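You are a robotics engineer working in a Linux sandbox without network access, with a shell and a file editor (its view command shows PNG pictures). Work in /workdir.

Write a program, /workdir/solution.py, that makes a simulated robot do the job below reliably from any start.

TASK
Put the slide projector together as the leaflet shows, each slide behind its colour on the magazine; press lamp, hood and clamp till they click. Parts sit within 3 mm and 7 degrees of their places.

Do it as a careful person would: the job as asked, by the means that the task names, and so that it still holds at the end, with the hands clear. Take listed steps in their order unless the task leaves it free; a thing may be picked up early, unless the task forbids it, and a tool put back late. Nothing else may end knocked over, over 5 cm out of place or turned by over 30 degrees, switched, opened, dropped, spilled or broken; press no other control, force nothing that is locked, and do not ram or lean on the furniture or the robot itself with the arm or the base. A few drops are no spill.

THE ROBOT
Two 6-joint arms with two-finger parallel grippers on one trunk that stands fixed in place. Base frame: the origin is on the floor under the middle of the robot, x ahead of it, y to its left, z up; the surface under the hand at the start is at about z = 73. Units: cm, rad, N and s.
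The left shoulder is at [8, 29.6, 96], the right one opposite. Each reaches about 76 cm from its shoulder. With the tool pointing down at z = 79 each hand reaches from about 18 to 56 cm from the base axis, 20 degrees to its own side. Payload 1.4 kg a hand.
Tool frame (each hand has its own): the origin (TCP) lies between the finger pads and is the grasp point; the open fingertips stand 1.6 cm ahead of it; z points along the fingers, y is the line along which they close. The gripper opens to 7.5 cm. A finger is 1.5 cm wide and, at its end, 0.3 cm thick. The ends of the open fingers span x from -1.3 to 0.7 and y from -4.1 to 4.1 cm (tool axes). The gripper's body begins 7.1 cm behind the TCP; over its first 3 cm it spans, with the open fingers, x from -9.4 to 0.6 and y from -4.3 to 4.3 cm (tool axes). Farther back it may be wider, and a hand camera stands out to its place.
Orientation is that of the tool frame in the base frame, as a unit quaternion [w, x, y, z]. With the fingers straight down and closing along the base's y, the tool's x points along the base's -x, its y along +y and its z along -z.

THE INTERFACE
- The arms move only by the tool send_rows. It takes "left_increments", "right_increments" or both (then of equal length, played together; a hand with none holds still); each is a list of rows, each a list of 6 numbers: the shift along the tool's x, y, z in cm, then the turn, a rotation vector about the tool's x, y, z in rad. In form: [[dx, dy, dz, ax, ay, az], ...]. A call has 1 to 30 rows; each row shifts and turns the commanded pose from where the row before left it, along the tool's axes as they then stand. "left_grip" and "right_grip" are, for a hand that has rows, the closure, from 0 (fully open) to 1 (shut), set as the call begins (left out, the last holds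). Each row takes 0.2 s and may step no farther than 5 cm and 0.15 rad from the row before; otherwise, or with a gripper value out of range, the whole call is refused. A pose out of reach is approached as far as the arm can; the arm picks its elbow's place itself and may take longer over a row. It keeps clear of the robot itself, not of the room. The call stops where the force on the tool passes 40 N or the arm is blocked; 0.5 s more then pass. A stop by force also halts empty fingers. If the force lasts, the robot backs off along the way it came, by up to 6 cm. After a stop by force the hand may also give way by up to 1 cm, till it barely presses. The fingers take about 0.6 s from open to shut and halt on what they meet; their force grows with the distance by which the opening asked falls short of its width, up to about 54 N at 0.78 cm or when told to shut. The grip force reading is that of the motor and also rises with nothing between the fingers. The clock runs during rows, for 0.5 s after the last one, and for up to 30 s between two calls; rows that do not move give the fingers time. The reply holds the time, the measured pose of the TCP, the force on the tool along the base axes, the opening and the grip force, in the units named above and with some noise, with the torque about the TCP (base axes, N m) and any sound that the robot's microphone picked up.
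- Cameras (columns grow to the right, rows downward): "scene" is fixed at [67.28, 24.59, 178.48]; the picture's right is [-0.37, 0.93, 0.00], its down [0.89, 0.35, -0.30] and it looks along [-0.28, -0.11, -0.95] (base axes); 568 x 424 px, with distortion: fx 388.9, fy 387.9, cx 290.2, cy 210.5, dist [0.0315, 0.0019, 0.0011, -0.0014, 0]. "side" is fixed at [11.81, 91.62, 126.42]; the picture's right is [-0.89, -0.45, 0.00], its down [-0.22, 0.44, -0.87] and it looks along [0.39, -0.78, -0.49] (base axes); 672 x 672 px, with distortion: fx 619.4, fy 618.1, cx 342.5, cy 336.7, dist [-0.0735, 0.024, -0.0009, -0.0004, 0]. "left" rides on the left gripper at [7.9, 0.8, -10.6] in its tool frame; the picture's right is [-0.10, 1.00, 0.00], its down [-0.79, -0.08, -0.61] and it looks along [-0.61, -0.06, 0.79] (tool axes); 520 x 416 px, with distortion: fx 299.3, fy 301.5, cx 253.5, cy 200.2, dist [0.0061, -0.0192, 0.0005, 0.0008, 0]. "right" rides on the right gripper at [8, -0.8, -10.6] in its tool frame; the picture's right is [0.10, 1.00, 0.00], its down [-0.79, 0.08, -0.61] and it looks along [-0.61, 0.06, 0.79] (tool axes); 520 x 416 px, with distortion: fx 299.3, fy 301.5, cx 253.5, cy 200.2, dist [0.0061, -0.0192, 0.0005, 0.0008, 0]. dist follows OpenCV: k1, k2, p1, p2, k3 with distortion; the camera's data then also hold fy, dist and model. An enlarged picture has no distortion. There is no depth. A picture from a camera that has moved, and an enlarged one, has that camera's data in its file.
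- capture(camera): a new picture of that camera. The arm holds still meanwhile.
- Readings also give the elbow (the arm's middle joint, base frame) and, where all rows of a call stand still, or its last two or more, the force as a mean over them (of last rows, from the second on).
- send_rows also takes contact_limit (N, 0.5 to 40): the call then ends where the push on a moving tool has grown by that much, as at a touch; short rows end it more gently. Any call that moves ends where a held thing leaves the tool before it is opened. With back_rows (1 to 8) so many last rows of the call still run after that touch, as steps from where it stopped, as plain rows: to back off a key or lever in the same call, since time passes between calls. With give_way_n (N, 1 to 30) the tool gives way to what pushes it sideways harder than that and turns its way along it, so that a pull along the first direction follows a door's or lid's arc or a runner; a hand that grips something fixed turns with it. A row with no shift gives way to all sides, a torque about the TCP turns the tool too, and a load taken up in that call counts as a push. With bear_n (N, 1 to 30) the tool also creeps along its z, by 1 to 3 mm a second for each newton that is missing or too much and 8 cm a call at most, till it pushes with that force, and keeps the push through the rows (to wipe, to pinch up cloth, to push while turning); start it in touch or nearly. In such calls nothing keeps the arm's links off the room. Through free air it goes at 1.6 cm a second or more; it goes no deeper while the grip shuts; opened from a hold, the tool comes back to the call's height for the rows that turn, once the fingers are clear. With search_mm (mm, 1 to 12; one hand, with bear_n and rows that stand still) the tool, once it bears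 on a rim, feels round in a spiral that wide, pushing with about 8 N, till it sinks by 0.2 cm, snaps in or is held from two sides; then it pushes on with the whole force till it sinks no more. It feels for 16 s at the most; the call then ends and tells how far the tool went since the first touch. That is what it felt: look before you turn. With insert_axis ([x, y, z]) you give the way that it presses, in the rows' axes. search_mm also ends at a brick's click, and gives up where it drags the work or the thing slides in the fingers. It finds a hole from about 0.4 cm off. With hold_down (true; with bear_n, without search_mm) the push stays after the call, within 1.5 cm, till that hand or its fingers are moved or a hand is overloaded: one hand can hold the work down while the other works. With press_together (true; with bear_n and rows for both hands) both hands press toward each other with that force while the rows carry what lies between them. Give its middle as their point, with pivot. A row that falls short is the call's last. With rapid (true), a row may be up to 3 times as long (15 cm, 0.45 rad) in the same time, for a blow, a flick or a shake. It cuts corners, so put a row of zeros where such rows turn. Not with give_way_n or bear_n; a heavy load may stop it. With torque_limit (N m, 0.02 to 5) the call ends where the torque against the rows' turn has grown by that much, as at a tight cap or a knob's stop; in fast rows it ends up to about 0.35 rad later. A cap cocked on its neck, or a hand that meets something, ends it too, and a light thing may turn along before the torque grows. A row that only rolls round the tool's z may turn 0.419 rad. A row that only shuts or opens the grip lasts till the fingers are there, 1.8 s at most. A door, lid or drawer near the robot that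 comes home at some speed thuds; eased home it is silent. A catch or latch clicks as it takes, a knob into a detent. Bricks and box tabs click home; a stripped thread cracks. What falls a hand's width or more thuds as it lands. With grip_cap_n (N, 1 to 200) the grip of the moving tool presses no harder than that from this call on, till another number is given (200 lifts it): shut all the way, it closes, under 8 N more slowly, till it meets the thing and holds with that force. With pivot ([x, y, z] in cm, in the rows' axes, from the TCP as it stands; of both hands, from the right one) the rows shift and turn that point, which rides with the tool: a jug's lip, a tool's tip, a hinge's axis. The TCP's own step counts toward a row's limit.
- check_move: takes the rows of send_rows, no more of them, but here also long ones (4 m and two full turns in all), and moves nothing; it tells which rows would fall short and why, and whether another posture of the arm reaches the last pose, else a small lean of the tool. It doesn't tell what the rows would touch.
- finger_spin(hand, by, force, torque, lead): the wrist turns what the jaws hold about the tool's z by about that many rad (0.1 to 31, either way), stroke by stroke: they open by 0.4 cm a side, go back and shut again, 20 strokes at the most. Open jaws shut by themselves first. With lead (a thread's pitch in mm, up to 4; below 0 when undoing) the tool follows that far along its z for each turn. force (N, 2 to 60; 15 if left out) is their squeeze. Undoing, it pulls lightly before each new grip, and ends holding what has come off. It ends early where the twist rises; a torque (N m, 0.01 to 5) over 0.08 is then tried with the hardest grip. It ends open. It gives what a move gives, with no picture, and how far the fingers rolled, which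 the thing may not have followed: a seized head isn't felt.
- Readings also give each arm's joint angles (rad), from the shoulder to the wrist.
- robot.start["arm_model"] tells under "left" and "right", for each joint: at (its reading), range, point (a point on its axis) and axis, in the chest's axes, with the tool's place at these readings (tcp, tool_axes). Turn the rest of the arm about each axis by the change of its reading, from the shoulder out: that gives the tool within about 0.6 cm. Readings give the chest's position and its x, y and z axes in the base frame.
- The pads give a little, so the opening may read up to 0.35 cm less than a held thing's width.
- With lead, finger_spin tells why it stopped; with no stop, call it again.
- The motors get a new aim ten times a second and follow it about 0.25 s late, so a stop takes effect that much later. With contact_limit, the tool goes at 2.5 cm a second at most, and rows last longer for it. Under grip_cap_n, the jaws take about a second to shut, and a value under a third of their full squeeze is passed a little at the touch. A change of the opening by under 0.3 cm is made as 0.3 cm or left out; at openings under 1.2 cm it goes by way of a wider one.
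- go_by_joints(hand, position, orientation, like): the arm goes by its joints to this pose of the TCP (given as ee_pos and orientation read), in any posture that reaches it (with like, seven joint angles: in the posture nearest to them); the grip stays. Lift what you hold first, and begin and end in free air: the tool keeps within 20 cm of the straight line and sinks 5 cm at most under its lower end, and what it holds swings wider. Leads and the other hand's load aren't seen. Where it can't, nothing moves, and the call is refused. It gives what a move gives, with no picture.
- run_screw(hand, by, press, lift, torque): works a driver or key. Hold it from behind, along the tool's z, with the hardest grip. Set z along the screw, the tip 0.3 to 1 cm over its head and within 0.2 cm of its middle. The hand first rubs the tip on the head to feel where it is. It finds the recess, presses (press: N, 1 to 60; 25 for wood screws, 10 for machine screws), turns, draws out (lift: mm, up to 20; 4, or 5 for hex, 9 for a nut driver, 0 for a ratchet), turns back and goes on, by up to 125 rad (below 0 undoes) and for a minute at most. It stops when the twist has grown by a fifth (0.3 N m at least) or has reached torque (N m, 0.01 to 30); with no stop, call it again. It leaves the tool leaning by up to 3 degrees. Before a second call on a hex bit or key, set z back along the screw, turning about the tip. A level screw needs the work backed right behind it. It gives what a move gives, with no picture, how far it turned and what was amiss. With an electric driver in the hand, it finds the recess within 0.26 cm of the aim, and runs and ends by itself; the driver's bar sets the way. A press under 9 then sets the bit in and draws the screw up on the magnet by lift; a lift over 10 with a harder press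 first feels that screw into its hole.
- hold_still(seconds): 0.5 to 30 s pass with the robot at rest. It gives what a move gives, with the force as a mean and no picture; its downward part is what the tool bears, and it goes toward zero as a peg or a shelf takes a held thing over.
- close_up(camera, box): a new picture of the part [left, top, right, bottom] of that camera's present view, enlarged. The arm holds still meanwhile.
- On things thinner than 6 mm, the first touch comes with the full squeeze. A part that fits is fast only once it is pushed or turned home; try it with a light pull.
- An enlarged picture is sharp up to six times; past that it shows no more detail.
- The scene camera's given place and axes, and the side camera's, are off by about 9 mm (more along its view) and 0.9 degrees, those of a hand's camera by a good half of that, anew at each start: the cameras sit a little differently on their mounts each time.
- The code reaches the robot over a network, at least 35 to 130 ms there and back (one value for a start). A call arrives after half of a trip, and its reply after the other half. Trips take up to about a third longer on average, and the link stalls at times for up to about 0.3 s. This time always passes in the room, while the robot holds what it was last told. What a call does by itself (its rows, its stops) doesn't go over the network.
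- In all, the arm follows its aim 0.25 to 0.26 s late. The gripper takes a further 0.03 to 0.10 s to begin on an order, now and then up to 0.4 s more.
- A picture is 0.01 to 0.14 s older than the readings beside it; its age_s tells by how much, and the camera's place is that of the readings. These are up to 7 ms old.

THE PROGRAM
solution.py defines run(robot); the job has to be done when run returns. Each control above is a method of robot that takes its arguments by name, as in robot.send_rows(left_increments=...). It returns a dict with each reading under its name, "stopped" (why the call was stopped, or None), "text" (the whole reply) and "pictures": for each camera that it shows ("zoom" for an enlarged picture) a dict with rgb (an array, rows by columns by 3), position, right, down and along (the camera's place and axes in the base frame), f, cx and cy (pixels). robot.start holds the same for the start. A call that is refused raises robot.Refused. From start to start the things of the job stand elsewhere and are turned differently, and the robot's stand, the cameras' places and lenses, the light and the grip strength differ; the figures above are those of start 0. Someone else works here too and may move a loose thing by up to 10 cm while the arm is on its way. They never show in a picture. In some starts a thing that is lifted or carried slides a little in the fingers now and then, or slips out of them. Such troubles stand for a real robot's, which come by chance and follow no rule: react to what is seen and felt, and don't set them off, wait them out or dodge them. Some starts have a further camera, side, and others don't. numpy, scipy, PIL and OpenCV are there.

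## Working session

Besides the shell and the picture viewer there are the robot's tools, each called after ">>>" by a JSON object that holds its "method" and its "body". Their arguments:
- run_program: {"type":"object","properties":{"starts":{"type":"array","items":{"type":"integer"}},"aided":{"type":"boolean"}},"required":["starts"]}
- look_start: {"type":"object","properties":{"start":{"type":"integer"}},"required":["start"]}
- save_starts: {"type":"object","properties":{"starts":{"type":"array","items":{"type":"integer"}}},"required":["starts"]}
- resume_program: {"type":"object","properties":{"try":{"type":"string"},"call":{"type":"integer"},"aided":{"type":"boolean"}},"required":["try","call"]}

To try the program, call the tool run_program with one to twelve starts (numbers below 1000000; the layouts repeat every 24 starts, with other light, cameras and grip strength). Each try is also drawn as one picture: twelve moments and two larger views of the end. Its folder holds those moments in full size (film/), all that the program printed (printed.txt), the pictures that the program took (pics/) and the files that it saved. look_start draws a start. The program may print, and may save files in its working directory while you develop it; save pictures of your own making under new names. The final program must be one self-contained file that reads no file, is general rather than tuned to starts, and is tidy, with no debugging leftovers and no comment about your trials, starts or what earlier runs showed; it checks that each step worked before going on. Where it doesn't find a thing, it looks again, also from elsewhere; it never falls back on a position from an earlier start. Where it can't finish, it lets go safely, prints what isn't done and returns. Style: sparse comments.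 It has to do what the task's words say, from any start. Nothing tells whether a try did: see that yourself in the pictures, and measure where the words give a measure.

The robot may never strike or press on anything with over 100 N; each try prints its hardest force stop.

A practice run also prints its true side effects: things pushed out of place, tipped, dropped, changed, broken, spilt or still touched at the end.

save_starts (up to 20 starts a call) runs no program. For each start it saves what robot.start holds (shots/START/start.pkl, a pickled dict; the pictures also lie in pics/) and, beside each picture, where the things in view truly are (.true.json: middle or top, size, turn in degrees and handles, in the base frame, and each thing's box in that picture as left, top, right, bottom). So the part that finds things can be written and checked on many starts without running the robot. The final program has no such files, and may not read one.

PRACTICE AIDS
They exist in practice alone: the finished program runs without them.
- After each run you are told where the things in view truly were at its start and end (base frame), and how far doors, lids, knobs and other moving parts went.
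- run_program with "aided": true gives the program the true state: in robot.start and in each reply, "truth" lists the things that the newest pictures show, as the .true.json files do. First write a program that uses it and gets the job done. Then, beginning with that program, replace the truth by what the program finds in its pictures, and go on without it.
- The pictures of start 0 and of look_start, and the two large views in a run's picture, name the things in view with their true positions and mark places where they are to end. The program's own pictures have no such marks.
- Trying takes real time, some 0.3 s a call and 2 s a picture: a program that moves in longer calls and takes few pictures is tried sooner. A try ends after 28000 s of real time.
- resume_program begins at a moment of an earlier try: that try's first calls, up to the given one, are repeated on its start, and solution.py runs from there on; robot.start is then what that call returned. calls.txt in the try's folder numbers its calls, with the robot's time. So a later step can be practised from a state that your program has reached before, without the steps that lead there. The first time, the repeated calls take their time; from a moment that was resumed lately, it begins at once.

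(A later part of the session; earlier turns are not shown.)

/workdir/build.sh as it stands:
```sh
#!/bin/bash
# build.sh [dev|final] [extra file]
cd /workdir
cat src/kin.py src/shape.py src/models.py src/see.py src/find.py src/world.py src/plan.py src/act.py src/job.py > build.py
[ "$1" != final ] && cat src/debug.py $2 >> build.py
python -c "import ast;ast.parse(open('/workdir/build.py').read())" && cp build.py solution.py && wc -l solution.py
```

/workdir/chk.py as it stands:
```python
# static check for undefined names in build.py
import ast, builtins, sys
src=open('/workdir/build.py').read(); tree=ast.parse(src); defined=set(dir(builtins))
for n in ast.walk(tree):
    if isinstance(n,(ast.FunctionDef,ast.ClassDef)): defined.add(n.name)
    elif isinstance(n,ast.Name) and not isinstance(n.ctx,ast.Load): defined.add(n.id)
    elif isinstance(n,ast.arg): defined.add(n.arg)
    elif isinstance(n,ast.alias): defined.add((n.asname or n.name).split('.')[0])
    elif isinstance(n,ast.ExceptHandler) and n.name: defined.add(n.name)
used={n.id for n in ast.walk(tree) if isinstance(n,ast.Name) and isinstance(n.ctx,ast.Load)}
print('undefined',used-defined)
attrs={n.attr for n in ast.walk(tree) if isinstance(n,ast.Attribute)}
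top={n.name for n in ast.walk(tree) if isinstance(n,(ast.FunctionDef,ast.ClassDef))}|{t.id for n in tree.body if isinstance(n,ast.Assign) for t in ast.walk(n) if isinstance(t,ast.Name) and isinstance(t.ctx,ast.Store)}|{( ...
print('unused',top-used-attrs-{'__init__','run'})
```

```bash
cd /workdir && cat src/job.py
```

```text
class Seat:
    """Where a part belongs on its holder, the heights at which to stop and look, where to press it and how much it may be rocked."""

    def __init__(self, holder, place, stops, catch=None, rock=0.27):
        self.holder, self.pose, self.stops, self.catch, self.rock = holder, shift(place), stops, catch, rock


def plate_seat(slot_name):
    return Seat('projector', (SLOTS[slot_name][0], AXIS_Y, AXIS_Z), (2.5,))


SEATS = {
    'lamp': Seat('projector', (SOCKET_X, AXIS_Y, DECK), (1.9,), catch=(0, 0, 6.0)),
    'mirror': plate_seat('mirror'), 'condenser 1': plate_seat('rear'), 'condenser 2': plate_seat('front'), 'filter': plate_seat('filter'),
    'hood': Seat('projector', (HOOD_X, AXIS_Y, DECK), (6.6, 1.2), catch=(0, 0, 8.56)),
    'lens': Seat('projector', (CRADLE_X + LENS_OFFSET, AXIS_Y, AXIS_Z), (2.4,)),
    'clamp': Seat('projector', (CRADLE_X, AXIS_Y, 5.32), (2.6,), catch=(0, 0, 3.68), rock=0.11),
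    'magazine': Seat('projector', (*WELL, DECK), (1.2,))}
UNDER_HOOD = list(SEATS)[:5]
WEIGHTS = {'hood': 1.3, 'lens': 1.0, 'magazine': 0.5, 'lamp': 0.3}
PRESSES = [(6, 0), (11, 0), (15, 0), (19, 0.2), (22, 0.2), (22, 0.5), (26, 0.2), (26, 0.5), (22, 0.75), (22, 1), (30, 0.2), (30, 0.75)]
GRIP, TRIES = 30, 22
SEARCH = [*[(0, 0)] * 3, *circle(0.13, n=4)[[0, 2, 1, 3]], (0, 0), *circle(0.25, n=6)[[1, 4, 2, 5, 0, 3]]]


class Hands(Body):
    """Takes parts, sets them in and presses them home."""

    def __init__(self, robot):
        super().__init__(robot)
        self.failed, self.vain, self.heeded, self.shoves, self.firm, self.eyed = [], [], set(), 0, True, None

    def post_witness(self, worker, point, poses, line, shunned=()):
        """Sets the other hand where its camera sees a point along some line; returns that arm if it could."""
        arm, world = self.other(worker), self.world
        busy = np.array([worker.skeleton(q) for q in [worker.q, *worker.solve(np.array(poses))[0]]])
        scene = [(finger_model(round(worker.opening, 2)), poses[-1]), *world.scene([self.load(worker)])]
        targets = point + np.array(list(product((-1.5, 1.5), (-1.5, 1.5), (0, 1.5))))
        way = lambda eye: unit((point - eye) * [1, 1, 0])

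        def cost(eye, T):
            path = np.linspace(arm.solve(T)[0], arm.q, 5, False)
            near = gap(arm.skeleton(path[0]), busy)
            if near < 15 or any(gap(arm.skeleton(q), busy[0]) < 14 for q in path[1:]):
                return np.inf
            hidden, aslant = self.hidden(eye, targets, [(finger_model(7.5), T), *scene]), 1 - (way(eye) @ unit(line * [1, 1, 0])) ** 2
            return 3 * hidden + 2 * aslant + 0.3 * max(19 - near, 0) + 0.5 * (apart(T, arm.pose)[0] > 12) + sum(3 * (way(eye) @ way(e)) ** 6 for e in shunned)

        T, least = self.vantage(arm, point, (28, 38, 50), (40, 55), cost, (0, 0.5, -0.5))
        if self.sees(arm, point) and cost(arm.camera.pose[:3, 3], arm.pose) < least + 0.3:
            return arm
        return arm if self.visit(arm, T, least, 0) else None

    def heed(self, thing):
        """Raises, once for each, if the last view missed some large thing other than this one."""
        for other in set(self.world.missed) - self.heeded - {thing}:
            self.heeded.add(other)
            raise Missed(other)

    def heed_jump(self, thing, before):
        """Raises, once, if a long part has just been seen far from where it was, so that it is sought as a whole."""
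        if thing.kind in LONG and thing not in self.heeded and apart(thing.pose, before)[0] > 1.2:
            self.heeded.add(thing)
            raise Missed(thing)

    def approach(self, thing, plan):
        """Brings a hand over a thing and plans again on what it sees there, shunning grasps that have failed."""
        grasps = grasps_of(thing.kind)
        bias = np.zeros((2, len(grasps.poses)))
        for name, a, T in self.failed:
            bias[a] += 1.5 * (name == thing.name) * (np.abs(grasps.poses - T)[:, :3] < [0.4, 0.4, 0.4, 1.0]).all((1, 2))
        move = plan(bias)
        if self.eyed == (self.arms[move.a], self.world.looks) and np.isfinite(move.cost):
            return move
        for _ in range(3):
            arm, before = self.arms[move.a] if np.isfinite(move.cost) else None, thing.pose
            if arm:
                bias[move.a, move.g] -= 0.5
                self.hover(thing, move)
            if not any(f.good or (f.fair and (n or thing.parent)) for n, f in enumerate(islice(self.views_of(thing), 2))):
                raise Lost(thing)
            self.heed_jump(thing, before)
            move = plan(bias)
            if np.isfinite(move.cost) and self.arms[move.a] is arm:
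                return move
            if not np.isfinite(move.cost) and not arm:
                break
        raise Trouble(f'there is no way to take the {thing.name}')

    def hover(self, thing, move):
        """Brings a hand to the top of its way down to a grasp; returns that way."""
        arm, (T, opening) = self.arms[move.a], move.first.tool(move.a, move.g)
        way = self.clear_above(arm, raised(T, BACK_OFF * way_out(T)), opening)[::-1]
        self.failed.append((thing.name, move.a, move.first.grasps.poses[move.g]))
        distance, angle = apart(arm.pose, way[0])
        if distance > 2 or angle > 0.15:
            self.travel(arm, way[0], max(opening, 4.0))
        self.failed.pop()
        return way

    def close_on(self, thing, move, force):
        """Goes down on a thing and shuts the fingers; returns the tool's pose in the thing's frame."""
        arm, station = self.arms[move.a], move.first
        (T, opening), width = station.tool(move.a, move.g), station.grasps.widths[move.g]
        way, skew, before = way_out(T), station.skews[station.best[move.a, move.g]], thing.pose
        down = self.hover(thing, move)
        self.failed.append((thing.name, move.a, station.grasps.poses[move.g]))
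        self.move(arm, [*down, raised(T, 2.8 * way)], steady=True, opening=opening)
        result = self.inspect(arm, thing)
        if result.count > 60 and result.support < 0.25:
            raise Lost(thing)
        self.heed(thing)
        self.heed_jump(thing, before)
        change = thing.pose @ inv(before)
        if thing.kind in ROUND:
            change = shift(thing.centre) @ frame(Rot.align_vectors(*[P[:3, :3] @ ROUND[thing.kind] for P in (thing.pose, before)])[0].as_matrix()) @ shift(-apply(before, thing.model.centre))
        if apart(change @ T, T)[0] > 1.2:
            self.eyed = arm, self.world.looks
            raise Shifted(f'the {thing.name} has moved')
        T = change @ T
        self.move(arm, [raised(T, 2.2 * way), T], 0.4, steady=True, lag=0.6)
        if apart(arm.pose, T)[0] > 0.22:
            self.move(arm, [T], steady=True, lag=0.6)
        if apart(arm.pose, T)[0] > 0.45:
            raise Trouble(f'the fingers met something at the {thing.name}')
        if (apply(T, HULL)[:, 2] - self.world.level(T[:3, 3])).min() < (0.3 if thing.kind in LABELS else 0.15):
            self.feel(arm, raised(T, -0.3 * EZ))
        self.grip(arm, 0, grip_cap_n=force)
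        for _ in range(3):
            if skew and arm.opening > width + 0.1:
                self.grip(arm, min(arm.opening + 0.6, 7.5))
                self.grip(arm, 0)
        if not -0.5 < arm.opening - width < (0.04 if thing.parent and width < 1 else min(0.3 + 2 * abs(skew), 1.5)) or arm.opening < 0.5 * width:
            self.grip(arm, min(max(opening, arm.opening + 0.6), 7.5))
            raise Trouble(f'the fingers did not close on the {thing.name}')
        self.failed.pop()
        off = inv(arm.pose) @ T
        return station.grasps.poses[move.g] @ inv(shift(off[0, 3], 0, off[2, 3]) @ turn(EY, rotvec(off)[1]))

    def pick(self, thing, move):
        """Takes and lifts a part; tells whether it lies square in the fingers."""
        arm, skew = self.arms[move.a], move.first.skews[move.first.best[move.a, move.g]]
        grasp, holder = self.close_on(thing, move, GRIP), thing.parent
        self.world.taken_from[thing.name] = thing.pose
        pose, excess = arm.pose @ inv(grasp), max(arm.opening + 0.05 - move.first.grasps.widths[move.g], 0)
        tips, rest = apply(arm.pose, [0, 0, 0.7]), np.clip(excess / 2.2, 0, abs(skew))
        pose = shift(tips) @ turn(EZ, -np.sign(skew) * rest) @ shift(-tips) @ pose
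        cov = both(arm.pose) @ spread([0.1, 0.03, 0.1], [1.2, 2, 1.2]) @ both(arm.pose).T + spread([0.3, 0.3, 0.1], [2, 2, 2 + 30 * rest]) * bool(skew)
        self.world.put(thing.name, pose, carry(tips, pose[:3, 3]) @ cov @ carry(tips, pose[:3, 3]).T, arm)
        arm.width, arm.aim, start = arm.opening, bent(arm, arm.aim, -WEIGHTS.get(thing.kind, 0) * EZ), arm.pose
        self.move(arm, [raised(start, 2.2 * EZ)], 0.8)
        if holder and holder not in self.heeded:
            if self.world.measure(self.look(arm, thing.centre, 9), arm.camera, holder).false:
                self.heeded.add(holder)
                self.move(arm, [start], 0.4)
                self.open_and_leave(arm, thing, holder)
                raise Trouble(f'the {thing.name} takes the {holder.name} along')
        self.move(arm, self.clear_above(arm, arm.pose, arm.opening))
        return excess < 0.3

    def shove(self, thing, stroke):
        """Pushes or draws a part along with the fingertips, till they slide off it at the most; it then has to be found anew."""
        arm, (T, opening), last = self.arms[stroke.a], stroke.first.tool(stroke.a, 0), unit(stroke.way[-1] - stroke.way[-2])
        self.move(arm, [*self.hover(thing, stroke), raised(T, 0.8 * bool(stroke.force) * EZ)], steady=True, opening=opening)
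        for way in stroke.way:
            self.send(arm, paced([arm.aim, pushing(arm, raised(T, way), stroke.force * (0.4 * way.any() * last - EZ))], 0.45))
            if arm.pose[2, 3] < T[2, 3] - 0.9:
                break
        self.relax(arm)
        thing.local, T = stroke.second.pose, raised(arm.pose, (T[2, 3] + 1 - arm.pose[2, 3]) * EZ if stroke.force else -1.5 * last)
        self.move(arm, [T, *self.clear_above(arm, arm.true(within_reach(arm, raised(T, 4 * EZ))), opening)], 0.8)
        self.world.forget(thing)

    def set_in(self, arm, thing, move, slack):
        """Lowers a held part into a station under the eye of both cameras, feeling about if it meets a rim."""
        world, station, holder = self.world, move.second, move.second.holder
        pose, inverted = station.poses[station.best[move.a, move.g]], thing.inverted
        relative = inv(holder.pose) @ pose if holder else pose
        target = lambda: holder.pose @ relative if holder else relative
        tool = lambda height, aside=(0, 0): raised(target(), [*aside, height]) @ inv(thing.local)
        height = lambda: thing.pose[2, 3] - target()[2, 3]
        stage = self.clear_above(arm, tool(station.stops[0] + 1), arm.opening)
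        self.travel(arm, stage[-1])
        post = lambda *shunned: self.post_witness(arm, apply(target(), thing.model.centre) + station.stops[-1] * EZ, stage[::-1] + [tool(0)], tool(0)[:3, 1], shunned)
        witness = post()

        def watch():
            since = world.looks
            unseen = lambda: holder and max(t.seen for t in (holder, *world.riders(holder.parent or holder))) <= since
            for eye in (arm, witness) if witness else (arm,):
                self.inspect(eye, thing, (thing.centre + apply(target(), thing.model.centre)) / 2)
                if eye is arm:
                    self.heed(thing)
            if not witness or unseen():
                self.inspect_from_above(thing)
            if unseen():
                self.firm &= holder not in self.heeded
                self.heeded.add(holder)
                raise Missed(holder)
            if thing.inverted != inverted:
                raise Shifted(f'the {thing.name} is the other way up')
            if clearance(tool(0.2), hand_at(arm.opening), TIGHT - 0.2, world.scene([thing]))[0] < 0 or arm.solve(tool(0))[1] < 0:
                raise Shifted(f'the {thing.name} has slid in the fingers')
            if not holder and clearance(raised(target(), 0.7 * EZ), thing.model.skin(0.8), 0.25, world.scene([thing]))[0] < 0:
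                raise Shifted(f'the place for the {thing.name} is no longer free')

        def sink(rim, floor, aside):
            step = np.clip(arm.read[2, 3] - pushing(arm, arm.pose, -4 * EZ)[2, 3], 0.9, 1.5)
            while True:
                self.feel(arm, tool(max(rim - step, floor - 0.5), aside))
                if floor + slack < height() > rim - step + 0.4:
                    self.bear(arm, tool(height(), aside), 5.0)
                if height() < floor + slack or height() > rim - 0.25:
                    return height() < floor + slack
                rim = height()

        watch()
        self.move(arm, self.clear_above(arm, tool(station.stops[0] + 1), arm.opening)[::-1], 2.0)
        for stop, floor in zip(station.stops, [*station.stops[1:], 0]):
            for n, aside in enumerate(SEARCH if holder else SEARCH[:1]):
                self.move(arm, [raised(arm.pose, max(stop - height(), 0) * EZ), tool(stop, aside)], 0.8, steady=True)
                if n in (2, 7):
                    world.filter.loosen(thing, world.upset(thing))
                    watch()
                    witness = post(self.other(arm).camera.pose[:3, 3])
                watch()
                for _ in range(3):
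                    if np.linalg.norm((thing.pose @ inv(thing.local) - tool(stop, aside))[:2, 3]) > (0.09 if holder else 0.3):
                        self.move(arm, [tool(stop, aside)], steady=True)
                if sink(stop - 0.5, floor, aside) or not holder:
                    break
            else:
                raise Misfit(f'the {thing.name} does not go in')
        return target()

    def open_and_leave(self, arm, thing=None, holder=None):
        arm.aim = bent(arm, arm.aim, WEIGHTS.get(thing and thing.kind, 0) * EZ)
        self.relax(arm)
        self.grip(arm, min(arm.opening + 0.1 + 2 * DROP_GAP, 7.5))
        if thing:
            lever = carry(thing.centre, thing.pose[:3, 3])
            self.world.hand_over(thing, holder, lever @ spread(0.1, 2) @ lever.T)
        T = raised(arm.pose, BACK_OFF * way_out(arm.pose))
        self.feel(arm, raised(arm.pose, 1.8 * way_out(arm.pose)))
        self.move(arm, self.clear_above(arm, T, arm.opening))

    def press(self, thing, seat):
        """Presses a part home with shut fingertips, harder and harder and against the way that it leans; tells whether it clicked."""
        world, clicks = self.world, self.clicks
        point = lambda: apply(world[seat.holder].pose @ seat.pose, seat.catch)
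        lean = lambda: apply(thing.pose, seat.catch) - point()
        T = np.array([on_tips(np.zeros(3), [heading(arm, point())], np.arange(0, 53, 7.5), range(-105, 106, 15)) for arm in self.arms])
        cost = np.array([ease(arm, raised(P, point()), 3) + 2 * np.arccos(-0.999 * P[:, 2, 2]) + 0.01 * gap(arm.pose[:3, 3], point()) for arm, P in zip(self.arms, T)])
< truncated 118 characters >p.inf
        if not np.isfinite(cost.min()):
            raise Trouble(f'there is no way to press the {thing.name}')
        a, k = cheapest(cost + sum(0.8 * (np.abs(T - tried).max((2, 3)) < 0.5) for tried in self.vain))
        arm, tips, slant, push = self.arms[a], inv(T[a, k])[:3, 3], np.zeros(3), np.zeros(3)
        tool = lambda height: raised(T[a, k], point() + lean() * [0.5, 0.5, 1] - T[a, k, :3, 2] * [0.5, 0.5, 0] + height * EZ)
        self.vain.append(T[a, k])
        self.travel(arm, self.clear_above(arm, tool(2), 3.0)[-1], 3.0)
        witness = self.post_witness(arm, point(), [tool(0)], world[seat.holder].pose[:3, 1])
        self.inspect(arm, thing)
        self.move(arm, [tool(2), tool(0.7)], steady=True, opening=0)
        self.inspect(arm, thing)
        self.move(arm, [tool(0.6)], steady=True)
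        with suppress(Trouble):
            self.feel(arm, tool(0))
            for force, share in PRESSES:
                wanting = np.clip(push + arm.force, -5, 5) * [0.35, 0.35, 0.8] * push.any()
                aim, push = bent(arm, arm.aim, force * (slant - EZ) - push + wanting, tips), force * (slant - EZ)
                ring = [bent(arm, aim, way, tips) for way in lift(circle(force * share * seat.rock, n=12), 0)]
                aims = paced([arm.aim, aim, *ring, ring[0], aim], 0.5)
                self.send(arm, aims + shaken(arm, [aim] * 5, [1.2, 1.2, 1.2, 0.8, 0]))
                world.filter.loosen(thing, spread([0.02, 0.02, 0.1], [2.5, 2.5, 0]))
                if self.clicks > clicks or arm.force[2] > 35 or np.linalg.norm((apply(arm.pose, tips) - point())[:2]) > 1.1:
                    break
                if witness and self.inspect(witness, thing).fair:
                    slant = np.clip(slant - 0.25 * lean() * [1, 1, 0], -0.25, 0.25)
        self.relax(arm)
        self.move(arm, [raised(arm.pose, EZ), *self.clear_above(arm, tool(3), 3.0)], opening=3.0)
        return self.clicks > clicks

    def withdraw(self, arm):
        """Takes a hand up and out of whatever it is near."""
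        with suppress(Trouble):
            if self.room(arm, [arm.pose], arm.opening)[0] < SAFE:
                way = 2.5 * EZ if self.load(arm) else BACK_OFF * way_out(arm.pose)
                self.relax(arm)
                self.move(arm, self.clear_above(arm, arm.true(within_reach(arm, raised(arm.pose, way))), arm.opening), 0.8)


class Job(Hands):
    """Works through the leaflet's steps, checking each."""

    def __init__(self, robot):
        super().__init__(robot)
        self.seats, self.done, self.clicked, self.pulls = dict(SEATS), set(), set(), 0

    def survey(self):
        self.world.take_stock(self.overview(), self.done)

    def keep_bearings(self, doubtful):
        """Learns an arm's errors anew if in doubt, or when its camera keeps seeing large things where they should not be."""
        for arm in self.arms:
            if (doubtful or arm.camera.surprises > 2.8) and not self.load(arm):
                self.survey()
                self.get_bearings(arm)

    def locate(self, name):
        world = self.world
        if name not in world.things:
            self.survey()
        if name not in world.things and not self.search(name, lift(np.array(list(product((34, 50, 66), range(-40, 61, 20)))), TOP)):
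            raise Stuck(f'the {name} is nowhere to be seen')
        return world[name]

    def goal(self, thing):
        seat = self.seats[thing.name]
        holder = self.world[seat.holder]
        poses = [holder.pose @ seat.pose @ S for S in ALIKE[thing.kind]]
        if thing.kind in LABELS:
            extra = [0.5 * (S[0, 0] < 0) + 25 * ((S[2, 2] < 0) != thing.inverted) for S in ALIKE[thing.kind]]
        elif thing.kind in ('mirror', 'filter'):
            extra = [0.5 * (S[0, 0] < 0) + 3 * (S[2, 2] < 0.5) * (thing.pose[2, 2] > 0.9) for S in ALIKE[thing.kind]]
        else:
            extra = [0.1 * apart(T, thing.pose)[1] for T in poses]
        return Station(thing.kind, poses, DROP_GAP, extra, holder, seat.stops)

    def bring_near(self, hardness):
        """Pulls the projector by its gate to where the hands can work on it."""
        world, projector = self.world, self.world['projector']
        step = plan_pull(world, self.done, hardness) if self.pulls < 4 or np.isinf(hardness()) else None
        if step is None:
            return
        self.pulls += 1
        end = projector.pose[:3, 3] + step
        move = self.approach(projector, lambda bias: plan_haul(world, step, bias))
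        if np.linalg.norm(projector.pose[:3, 3] + step - end) > 1:
            return
        arm = self.arms[move.a]
        self.close_on(projector, move, 50)
        # Pulled off its middle, the projector turns in the fingers; the wrist turns against that.
        start, force = arm.pose, 10.0
        way = np.array([*step, 0, 0, -0.004 * np.cross(start[:3, 3] - projector.centre, step)[2]])
        with suppress(Trouble):
            self.send(arm, paced([arm.aim, *[pushing(arm, moved(start, s * way), force * unit(step)) for s in np.linspace(0, 1, 6)]], 0.7))
            while (rest := (step - (arm.pose - start)[:3, 3]) @ unit(step)) > 0.8 and force < 32 and -arm.force @ unit(step) < 22:
                force += np.clip(2.5 * rest, 1.5, 5)
                self.send(arm, paced([arm.aim, pushing(arm, moved(start, way), force * unit(step))], 0.7))
        projector.local, slipped = raised(projector.pose, (arm.pose - start)[:3, 3] * [1, 1, 0]), arm.opening < 0.4
        world.filter.loosen(projector, spread([0.6, 0.6, 0], [0, 0, 4]))
        self.open_and_leave(arm)
        if slipped or sum(f.good for f in islice(self.views_of(projector), 2)) < 2:
            self.survey()

    def deliver(self, thing):
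        """Takes a held part to its seat, or to a rest from which it can be taken better."""
        self.inspect(thing.parent, thing)
        arm, seat, goal = thing.parent, self.seats[thing.name], self.goal(thing)
        move = plan_place(self.world, thing, goal, self.firm)
        if not np.isfinite(move.cost):
            raise Stuck(f'there is no way to put the {thing.name} down')
        clicks = self.clicks
        pose = self.set_in(arm, thing, move, 0.7 if seat.catch and move.second is goal else 0.3)
        self.open_and_leave(arm, thing, move.second.holder)
        if move.second.holder:
            lever = carry(apply(pose, thing.model.centre), pose[:3, 3])
            play = spread([0.06, 0.06, 0.2 if seat.catch else 0.06], 1.5) if move.second is goal else spread([0.2, 0.2, 0.06], 5)
            self.world.put(thing.name, pose, lever @ play @ lever.T, move.second.holder)
        if self.clicks > clicks and move.second is goal:
            self.clicked.add(thing.name)

    def misfit(self, thing):
        """How far a part is from its seat: sideways and in height in cm, and in angle."""
        seat = self.seats[thing.name]
        goal = self.world[seat.holder].pose @ seat.pose
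        off = thing.centre - apply(goal, thing.model.centre)
        angle = min(apart(thing.pose, goal @ S)[1] for S in ALIKE[thing.kind])
        if thing.kind in ROUND:
            angle = np.arccos(np.clip((thing.pose[:3, :3] @ ROUND[thing.kind]) @ goal[:3, :3] @ ROUND[thing.kind], -1, 1))
        return np.array([np.linalg.norm(off[:2]), abs(off[2]), np.degrees(angle)])

    def in_seat(self, thing, proud=0.0):
        """Looks at a part until two views show it in its seat, or all the views there are have been tried."""
        within = lambda: (self.misfit(thing) < [0.3, 0.3 + proud, 1.8 if proud and thing.kind == 'hood' else 7]).all()
        if self.misfit(thing)[0] > 1.0:
            return False
        votes = 0
        for n, result in enumerate(self.views_of(thing)):
            votes += int(result.fair) - int(result.false)
            if votes >= 2 - (n > 1) and within():
                return True
        if votes < 1:
            raise Lost(thing)
        return within()

    def secure(self, thing):
        """Tells whether a part sits as it should, pressing it home if it has a catch."""
        seat = self.seats[thing.name]
        for _ in range(2):
            if seat.catch and thing.name not in self.clicked:
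                if not self.in_seat(thing, 0.6):
                    return False
                if self.press(thing, seat):
                    self.clicked.add(thing.name)
        return (not seat.catch or thing.name in self.clicked) and self.in_seat(thing)

    def advance(self, name):
        """One step toward seating a part; true once it has been seen in its seat."""
        thing = self.locate(name)
        if not isinstance(thing.parent, Arm):
            if self.secure(thing):
                if not thing.parent:
                    self.world.hand_over(thing, self.world[self.seats[name].holder], BLUR)
                return True
            for load in filter(None, map(self.load, self.arms)):
                self.firm = False
                self.deliver(load)
            plan = lambda bias: plan_pick(self.world, thing, self.goal(thing), bias, self.shoves)
            self.bring_near(lambda: plan(0).cost)
            move = self.approach(thing, plan)
            if isinstance(move, Stroke):
                self.shoves += 1
                return self.shove(thing, move)
            self.clicked.discard(name)
            self.firm = self.pick(thing, move)
        self.deliver(thing)
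        return False

    def attempt(self, step, doubtful=False):
        """Takes a step and recovers from what goes wrong; tells whether the step reported success."""
        try:
            self.keep_bearings(doubtful)
            return step()
        except Trouble as trouble:
            print(trouble)
            self.recover(trouble)
            return False

    def fit_parts(self):
        """Fits, in the leaflet's order, each part that has not been seen in its seat or has been missed there since."""
        tries = Counter()
        while name := next((name for name in self.seats if name not in self.done), None):
            if not tries[name]:
                self.vain, self.heeded, self.shoves = [], set(), 0
            tries[name] += 1
            if tries[name] > TRIES:
                raise Stuck(f'the {name} could not be fitted')
            if tries[name] % 5 == 0:
                self.done.discard(self.seats[name].holder)
            if self.attempt(lambda: self.advance(name), tries[name] % 8 == 0):
                self.done.add(name)

    def recover(self, trouble):
        for arm in self.arms:
            self.withdraw(arm)
        if isinstance(trouble, Missed):
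            self.done.discard(trouble.thing.name)
        if isinstance(trouble, Lost) and (thing := trouble.thing).name != 'projector':
            self.world.forget(thing)
            with suppress(Trouble):
                if thing.parent or self.world.on_deck(thing.centre) or not self.search(thing.name):
                    self.world.refuted.append((thing.name, thing.centre))
        elif isinstance(trouble, (Misfit, NoWay)) and any(map(self.load, self.arms)):
            self.firm = False
        elif not isinstance(trouble, Shifted):
            with suppress(Trouble):
                self.survey()

    def read_labels(self, strict):
        """Gives each slide the slot behind the label of its colour; if strict, doubts the magazine's place unless all colours are there."""
        magazine, costs = self.world['magazine'], np.zeros((len(SLIDE_SLOTS), len(LABELS)))
        spots = lambda xs, z: apply(magazine.pose, [[(x + d, -2.85, z + d) for d in (-0.2, 0, 0.2)] for x in xs])
        expected = np.array([SHADES[PAINTS[c]] - SHADES[PAINTS['beige']] for c in LABELS])
        eyes, read = [], np.zeros(len(SLIDE_SLOTS), bool)
        for _ in range(4):
            labels, scene = spots(SLIDE_SLOTS, 1.6), self.world.scene()
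            cost = lambda eye, T: 4 * (unit(eye - labels[3, 1]) @ magazine.pose[:3, 1]) + 4 * self.hidden(eye, labels[:, 1], scene) + sum(gap(eye, e) < 10 for e in eyes)
            if not (arm := self.go_and_see(labels[3, 1], (22, 32, 45), (35, 50, 60), cost)):
                continue
            view = self.look(arm, labels[3, 1], 8)
            eyes.append(view.eye)
            if self.world.observe(view, arm.camera, magazine).good:
                colour = lambda P: np.median(shades(sample(view.rgb, view.project(P))), -2)
                seen = colour(spots(SLIDE_SLOTS, 1.6)) - colour(apply(magazine.pose, [(x, -2.85, 1.6) for x in SLIDE_SLOTS[1:] - 0.75]))
                clear = np.array([not self.hidden(view.eye, P, self.world.scene(hands=True)) for P in spots(SLIDE_SLOTS, 1.6)])
                costs += clear[:, None] * np.linalg.norm((seen[:, None] - expected) * [0.5, 1, 1], axis=2)
                read |= clear
            slots, colours = linear_sum_assignment(costs)
            if read.all() and (colours == costs.argmin(1)).all():
                break
        if read.sum() < len(read) - 1:
            raise Trouble('the labels are not all in sight')
        if strict and (colours != costs.argmin(1))[read].any():
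            raise Lost(magazine)
        self.seats |= {LABELS[c]: Seat('magazine', (SLIDE_SLOTS[k], 0, 2.875), (2.7,)) for k, c in zip(slots, colours)}
        return True

    def assemble(self):
        self.locate('projector')
        for arm in self.arms:
            with suppress(Trouble):
                self.get_bearings(arm)
        for strict in (True, False, False, False):
            self.fit_parts()
            if self.attempt(lambda: self.read_labels(strict)):
                break
        else:
            raise Stuck('the labels cannot be read')
        self.fit_parts()
        for name in list(self.seats)[len(UNDER_HOOD):]:
            self.done.remove(name)
            self.fit_parts()

    def finish(self):
        """Puts down whatever is still held and takes the hands away."""
        for arm in self.arms:
            if thing := self.load(arm):
                with suppress(Trouble):
                    move = plan_rest(self.world, thing)
                    if np.isfinite(move.cost):
                        self.set_in(arm, thing, move, 0.3)
                with suppress(Trouble):
                    drop = apply(thing.pose, thing.model.points)[:, 2].min() - self.world.level(thing.centre)
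                    self.move(arm, [raised(arm.pose, -max(drop, 0.1) * EZ)], 0.5, contact_limit=8)
                with suppress(Trouble):
                    self.open_and_leave(arm, thing)
            self.withdraw(arm)
            with suppress(Trouble):
                self.park(arm)


def run(robot):
    job = Job(robot)
    try:
        job.assemble()
    except (Stuck, Trouble) as reason:
        print(reason)
    finally:
        job.finish()
        left = [name for name in (*SEATS, *LABELS) if name not in job.done]
        print('Not done: ' + ', '.join(left) if left else 'The projector is put together.')
```

```bash
cd /workdir && ./build.sh final && python chk.py; md5sum solution.py
```

```text
2704 solution.py
undefined set()
unused {'__getitem__'}
022663e9adde17b1f44d39efe0939414  solution.py
```

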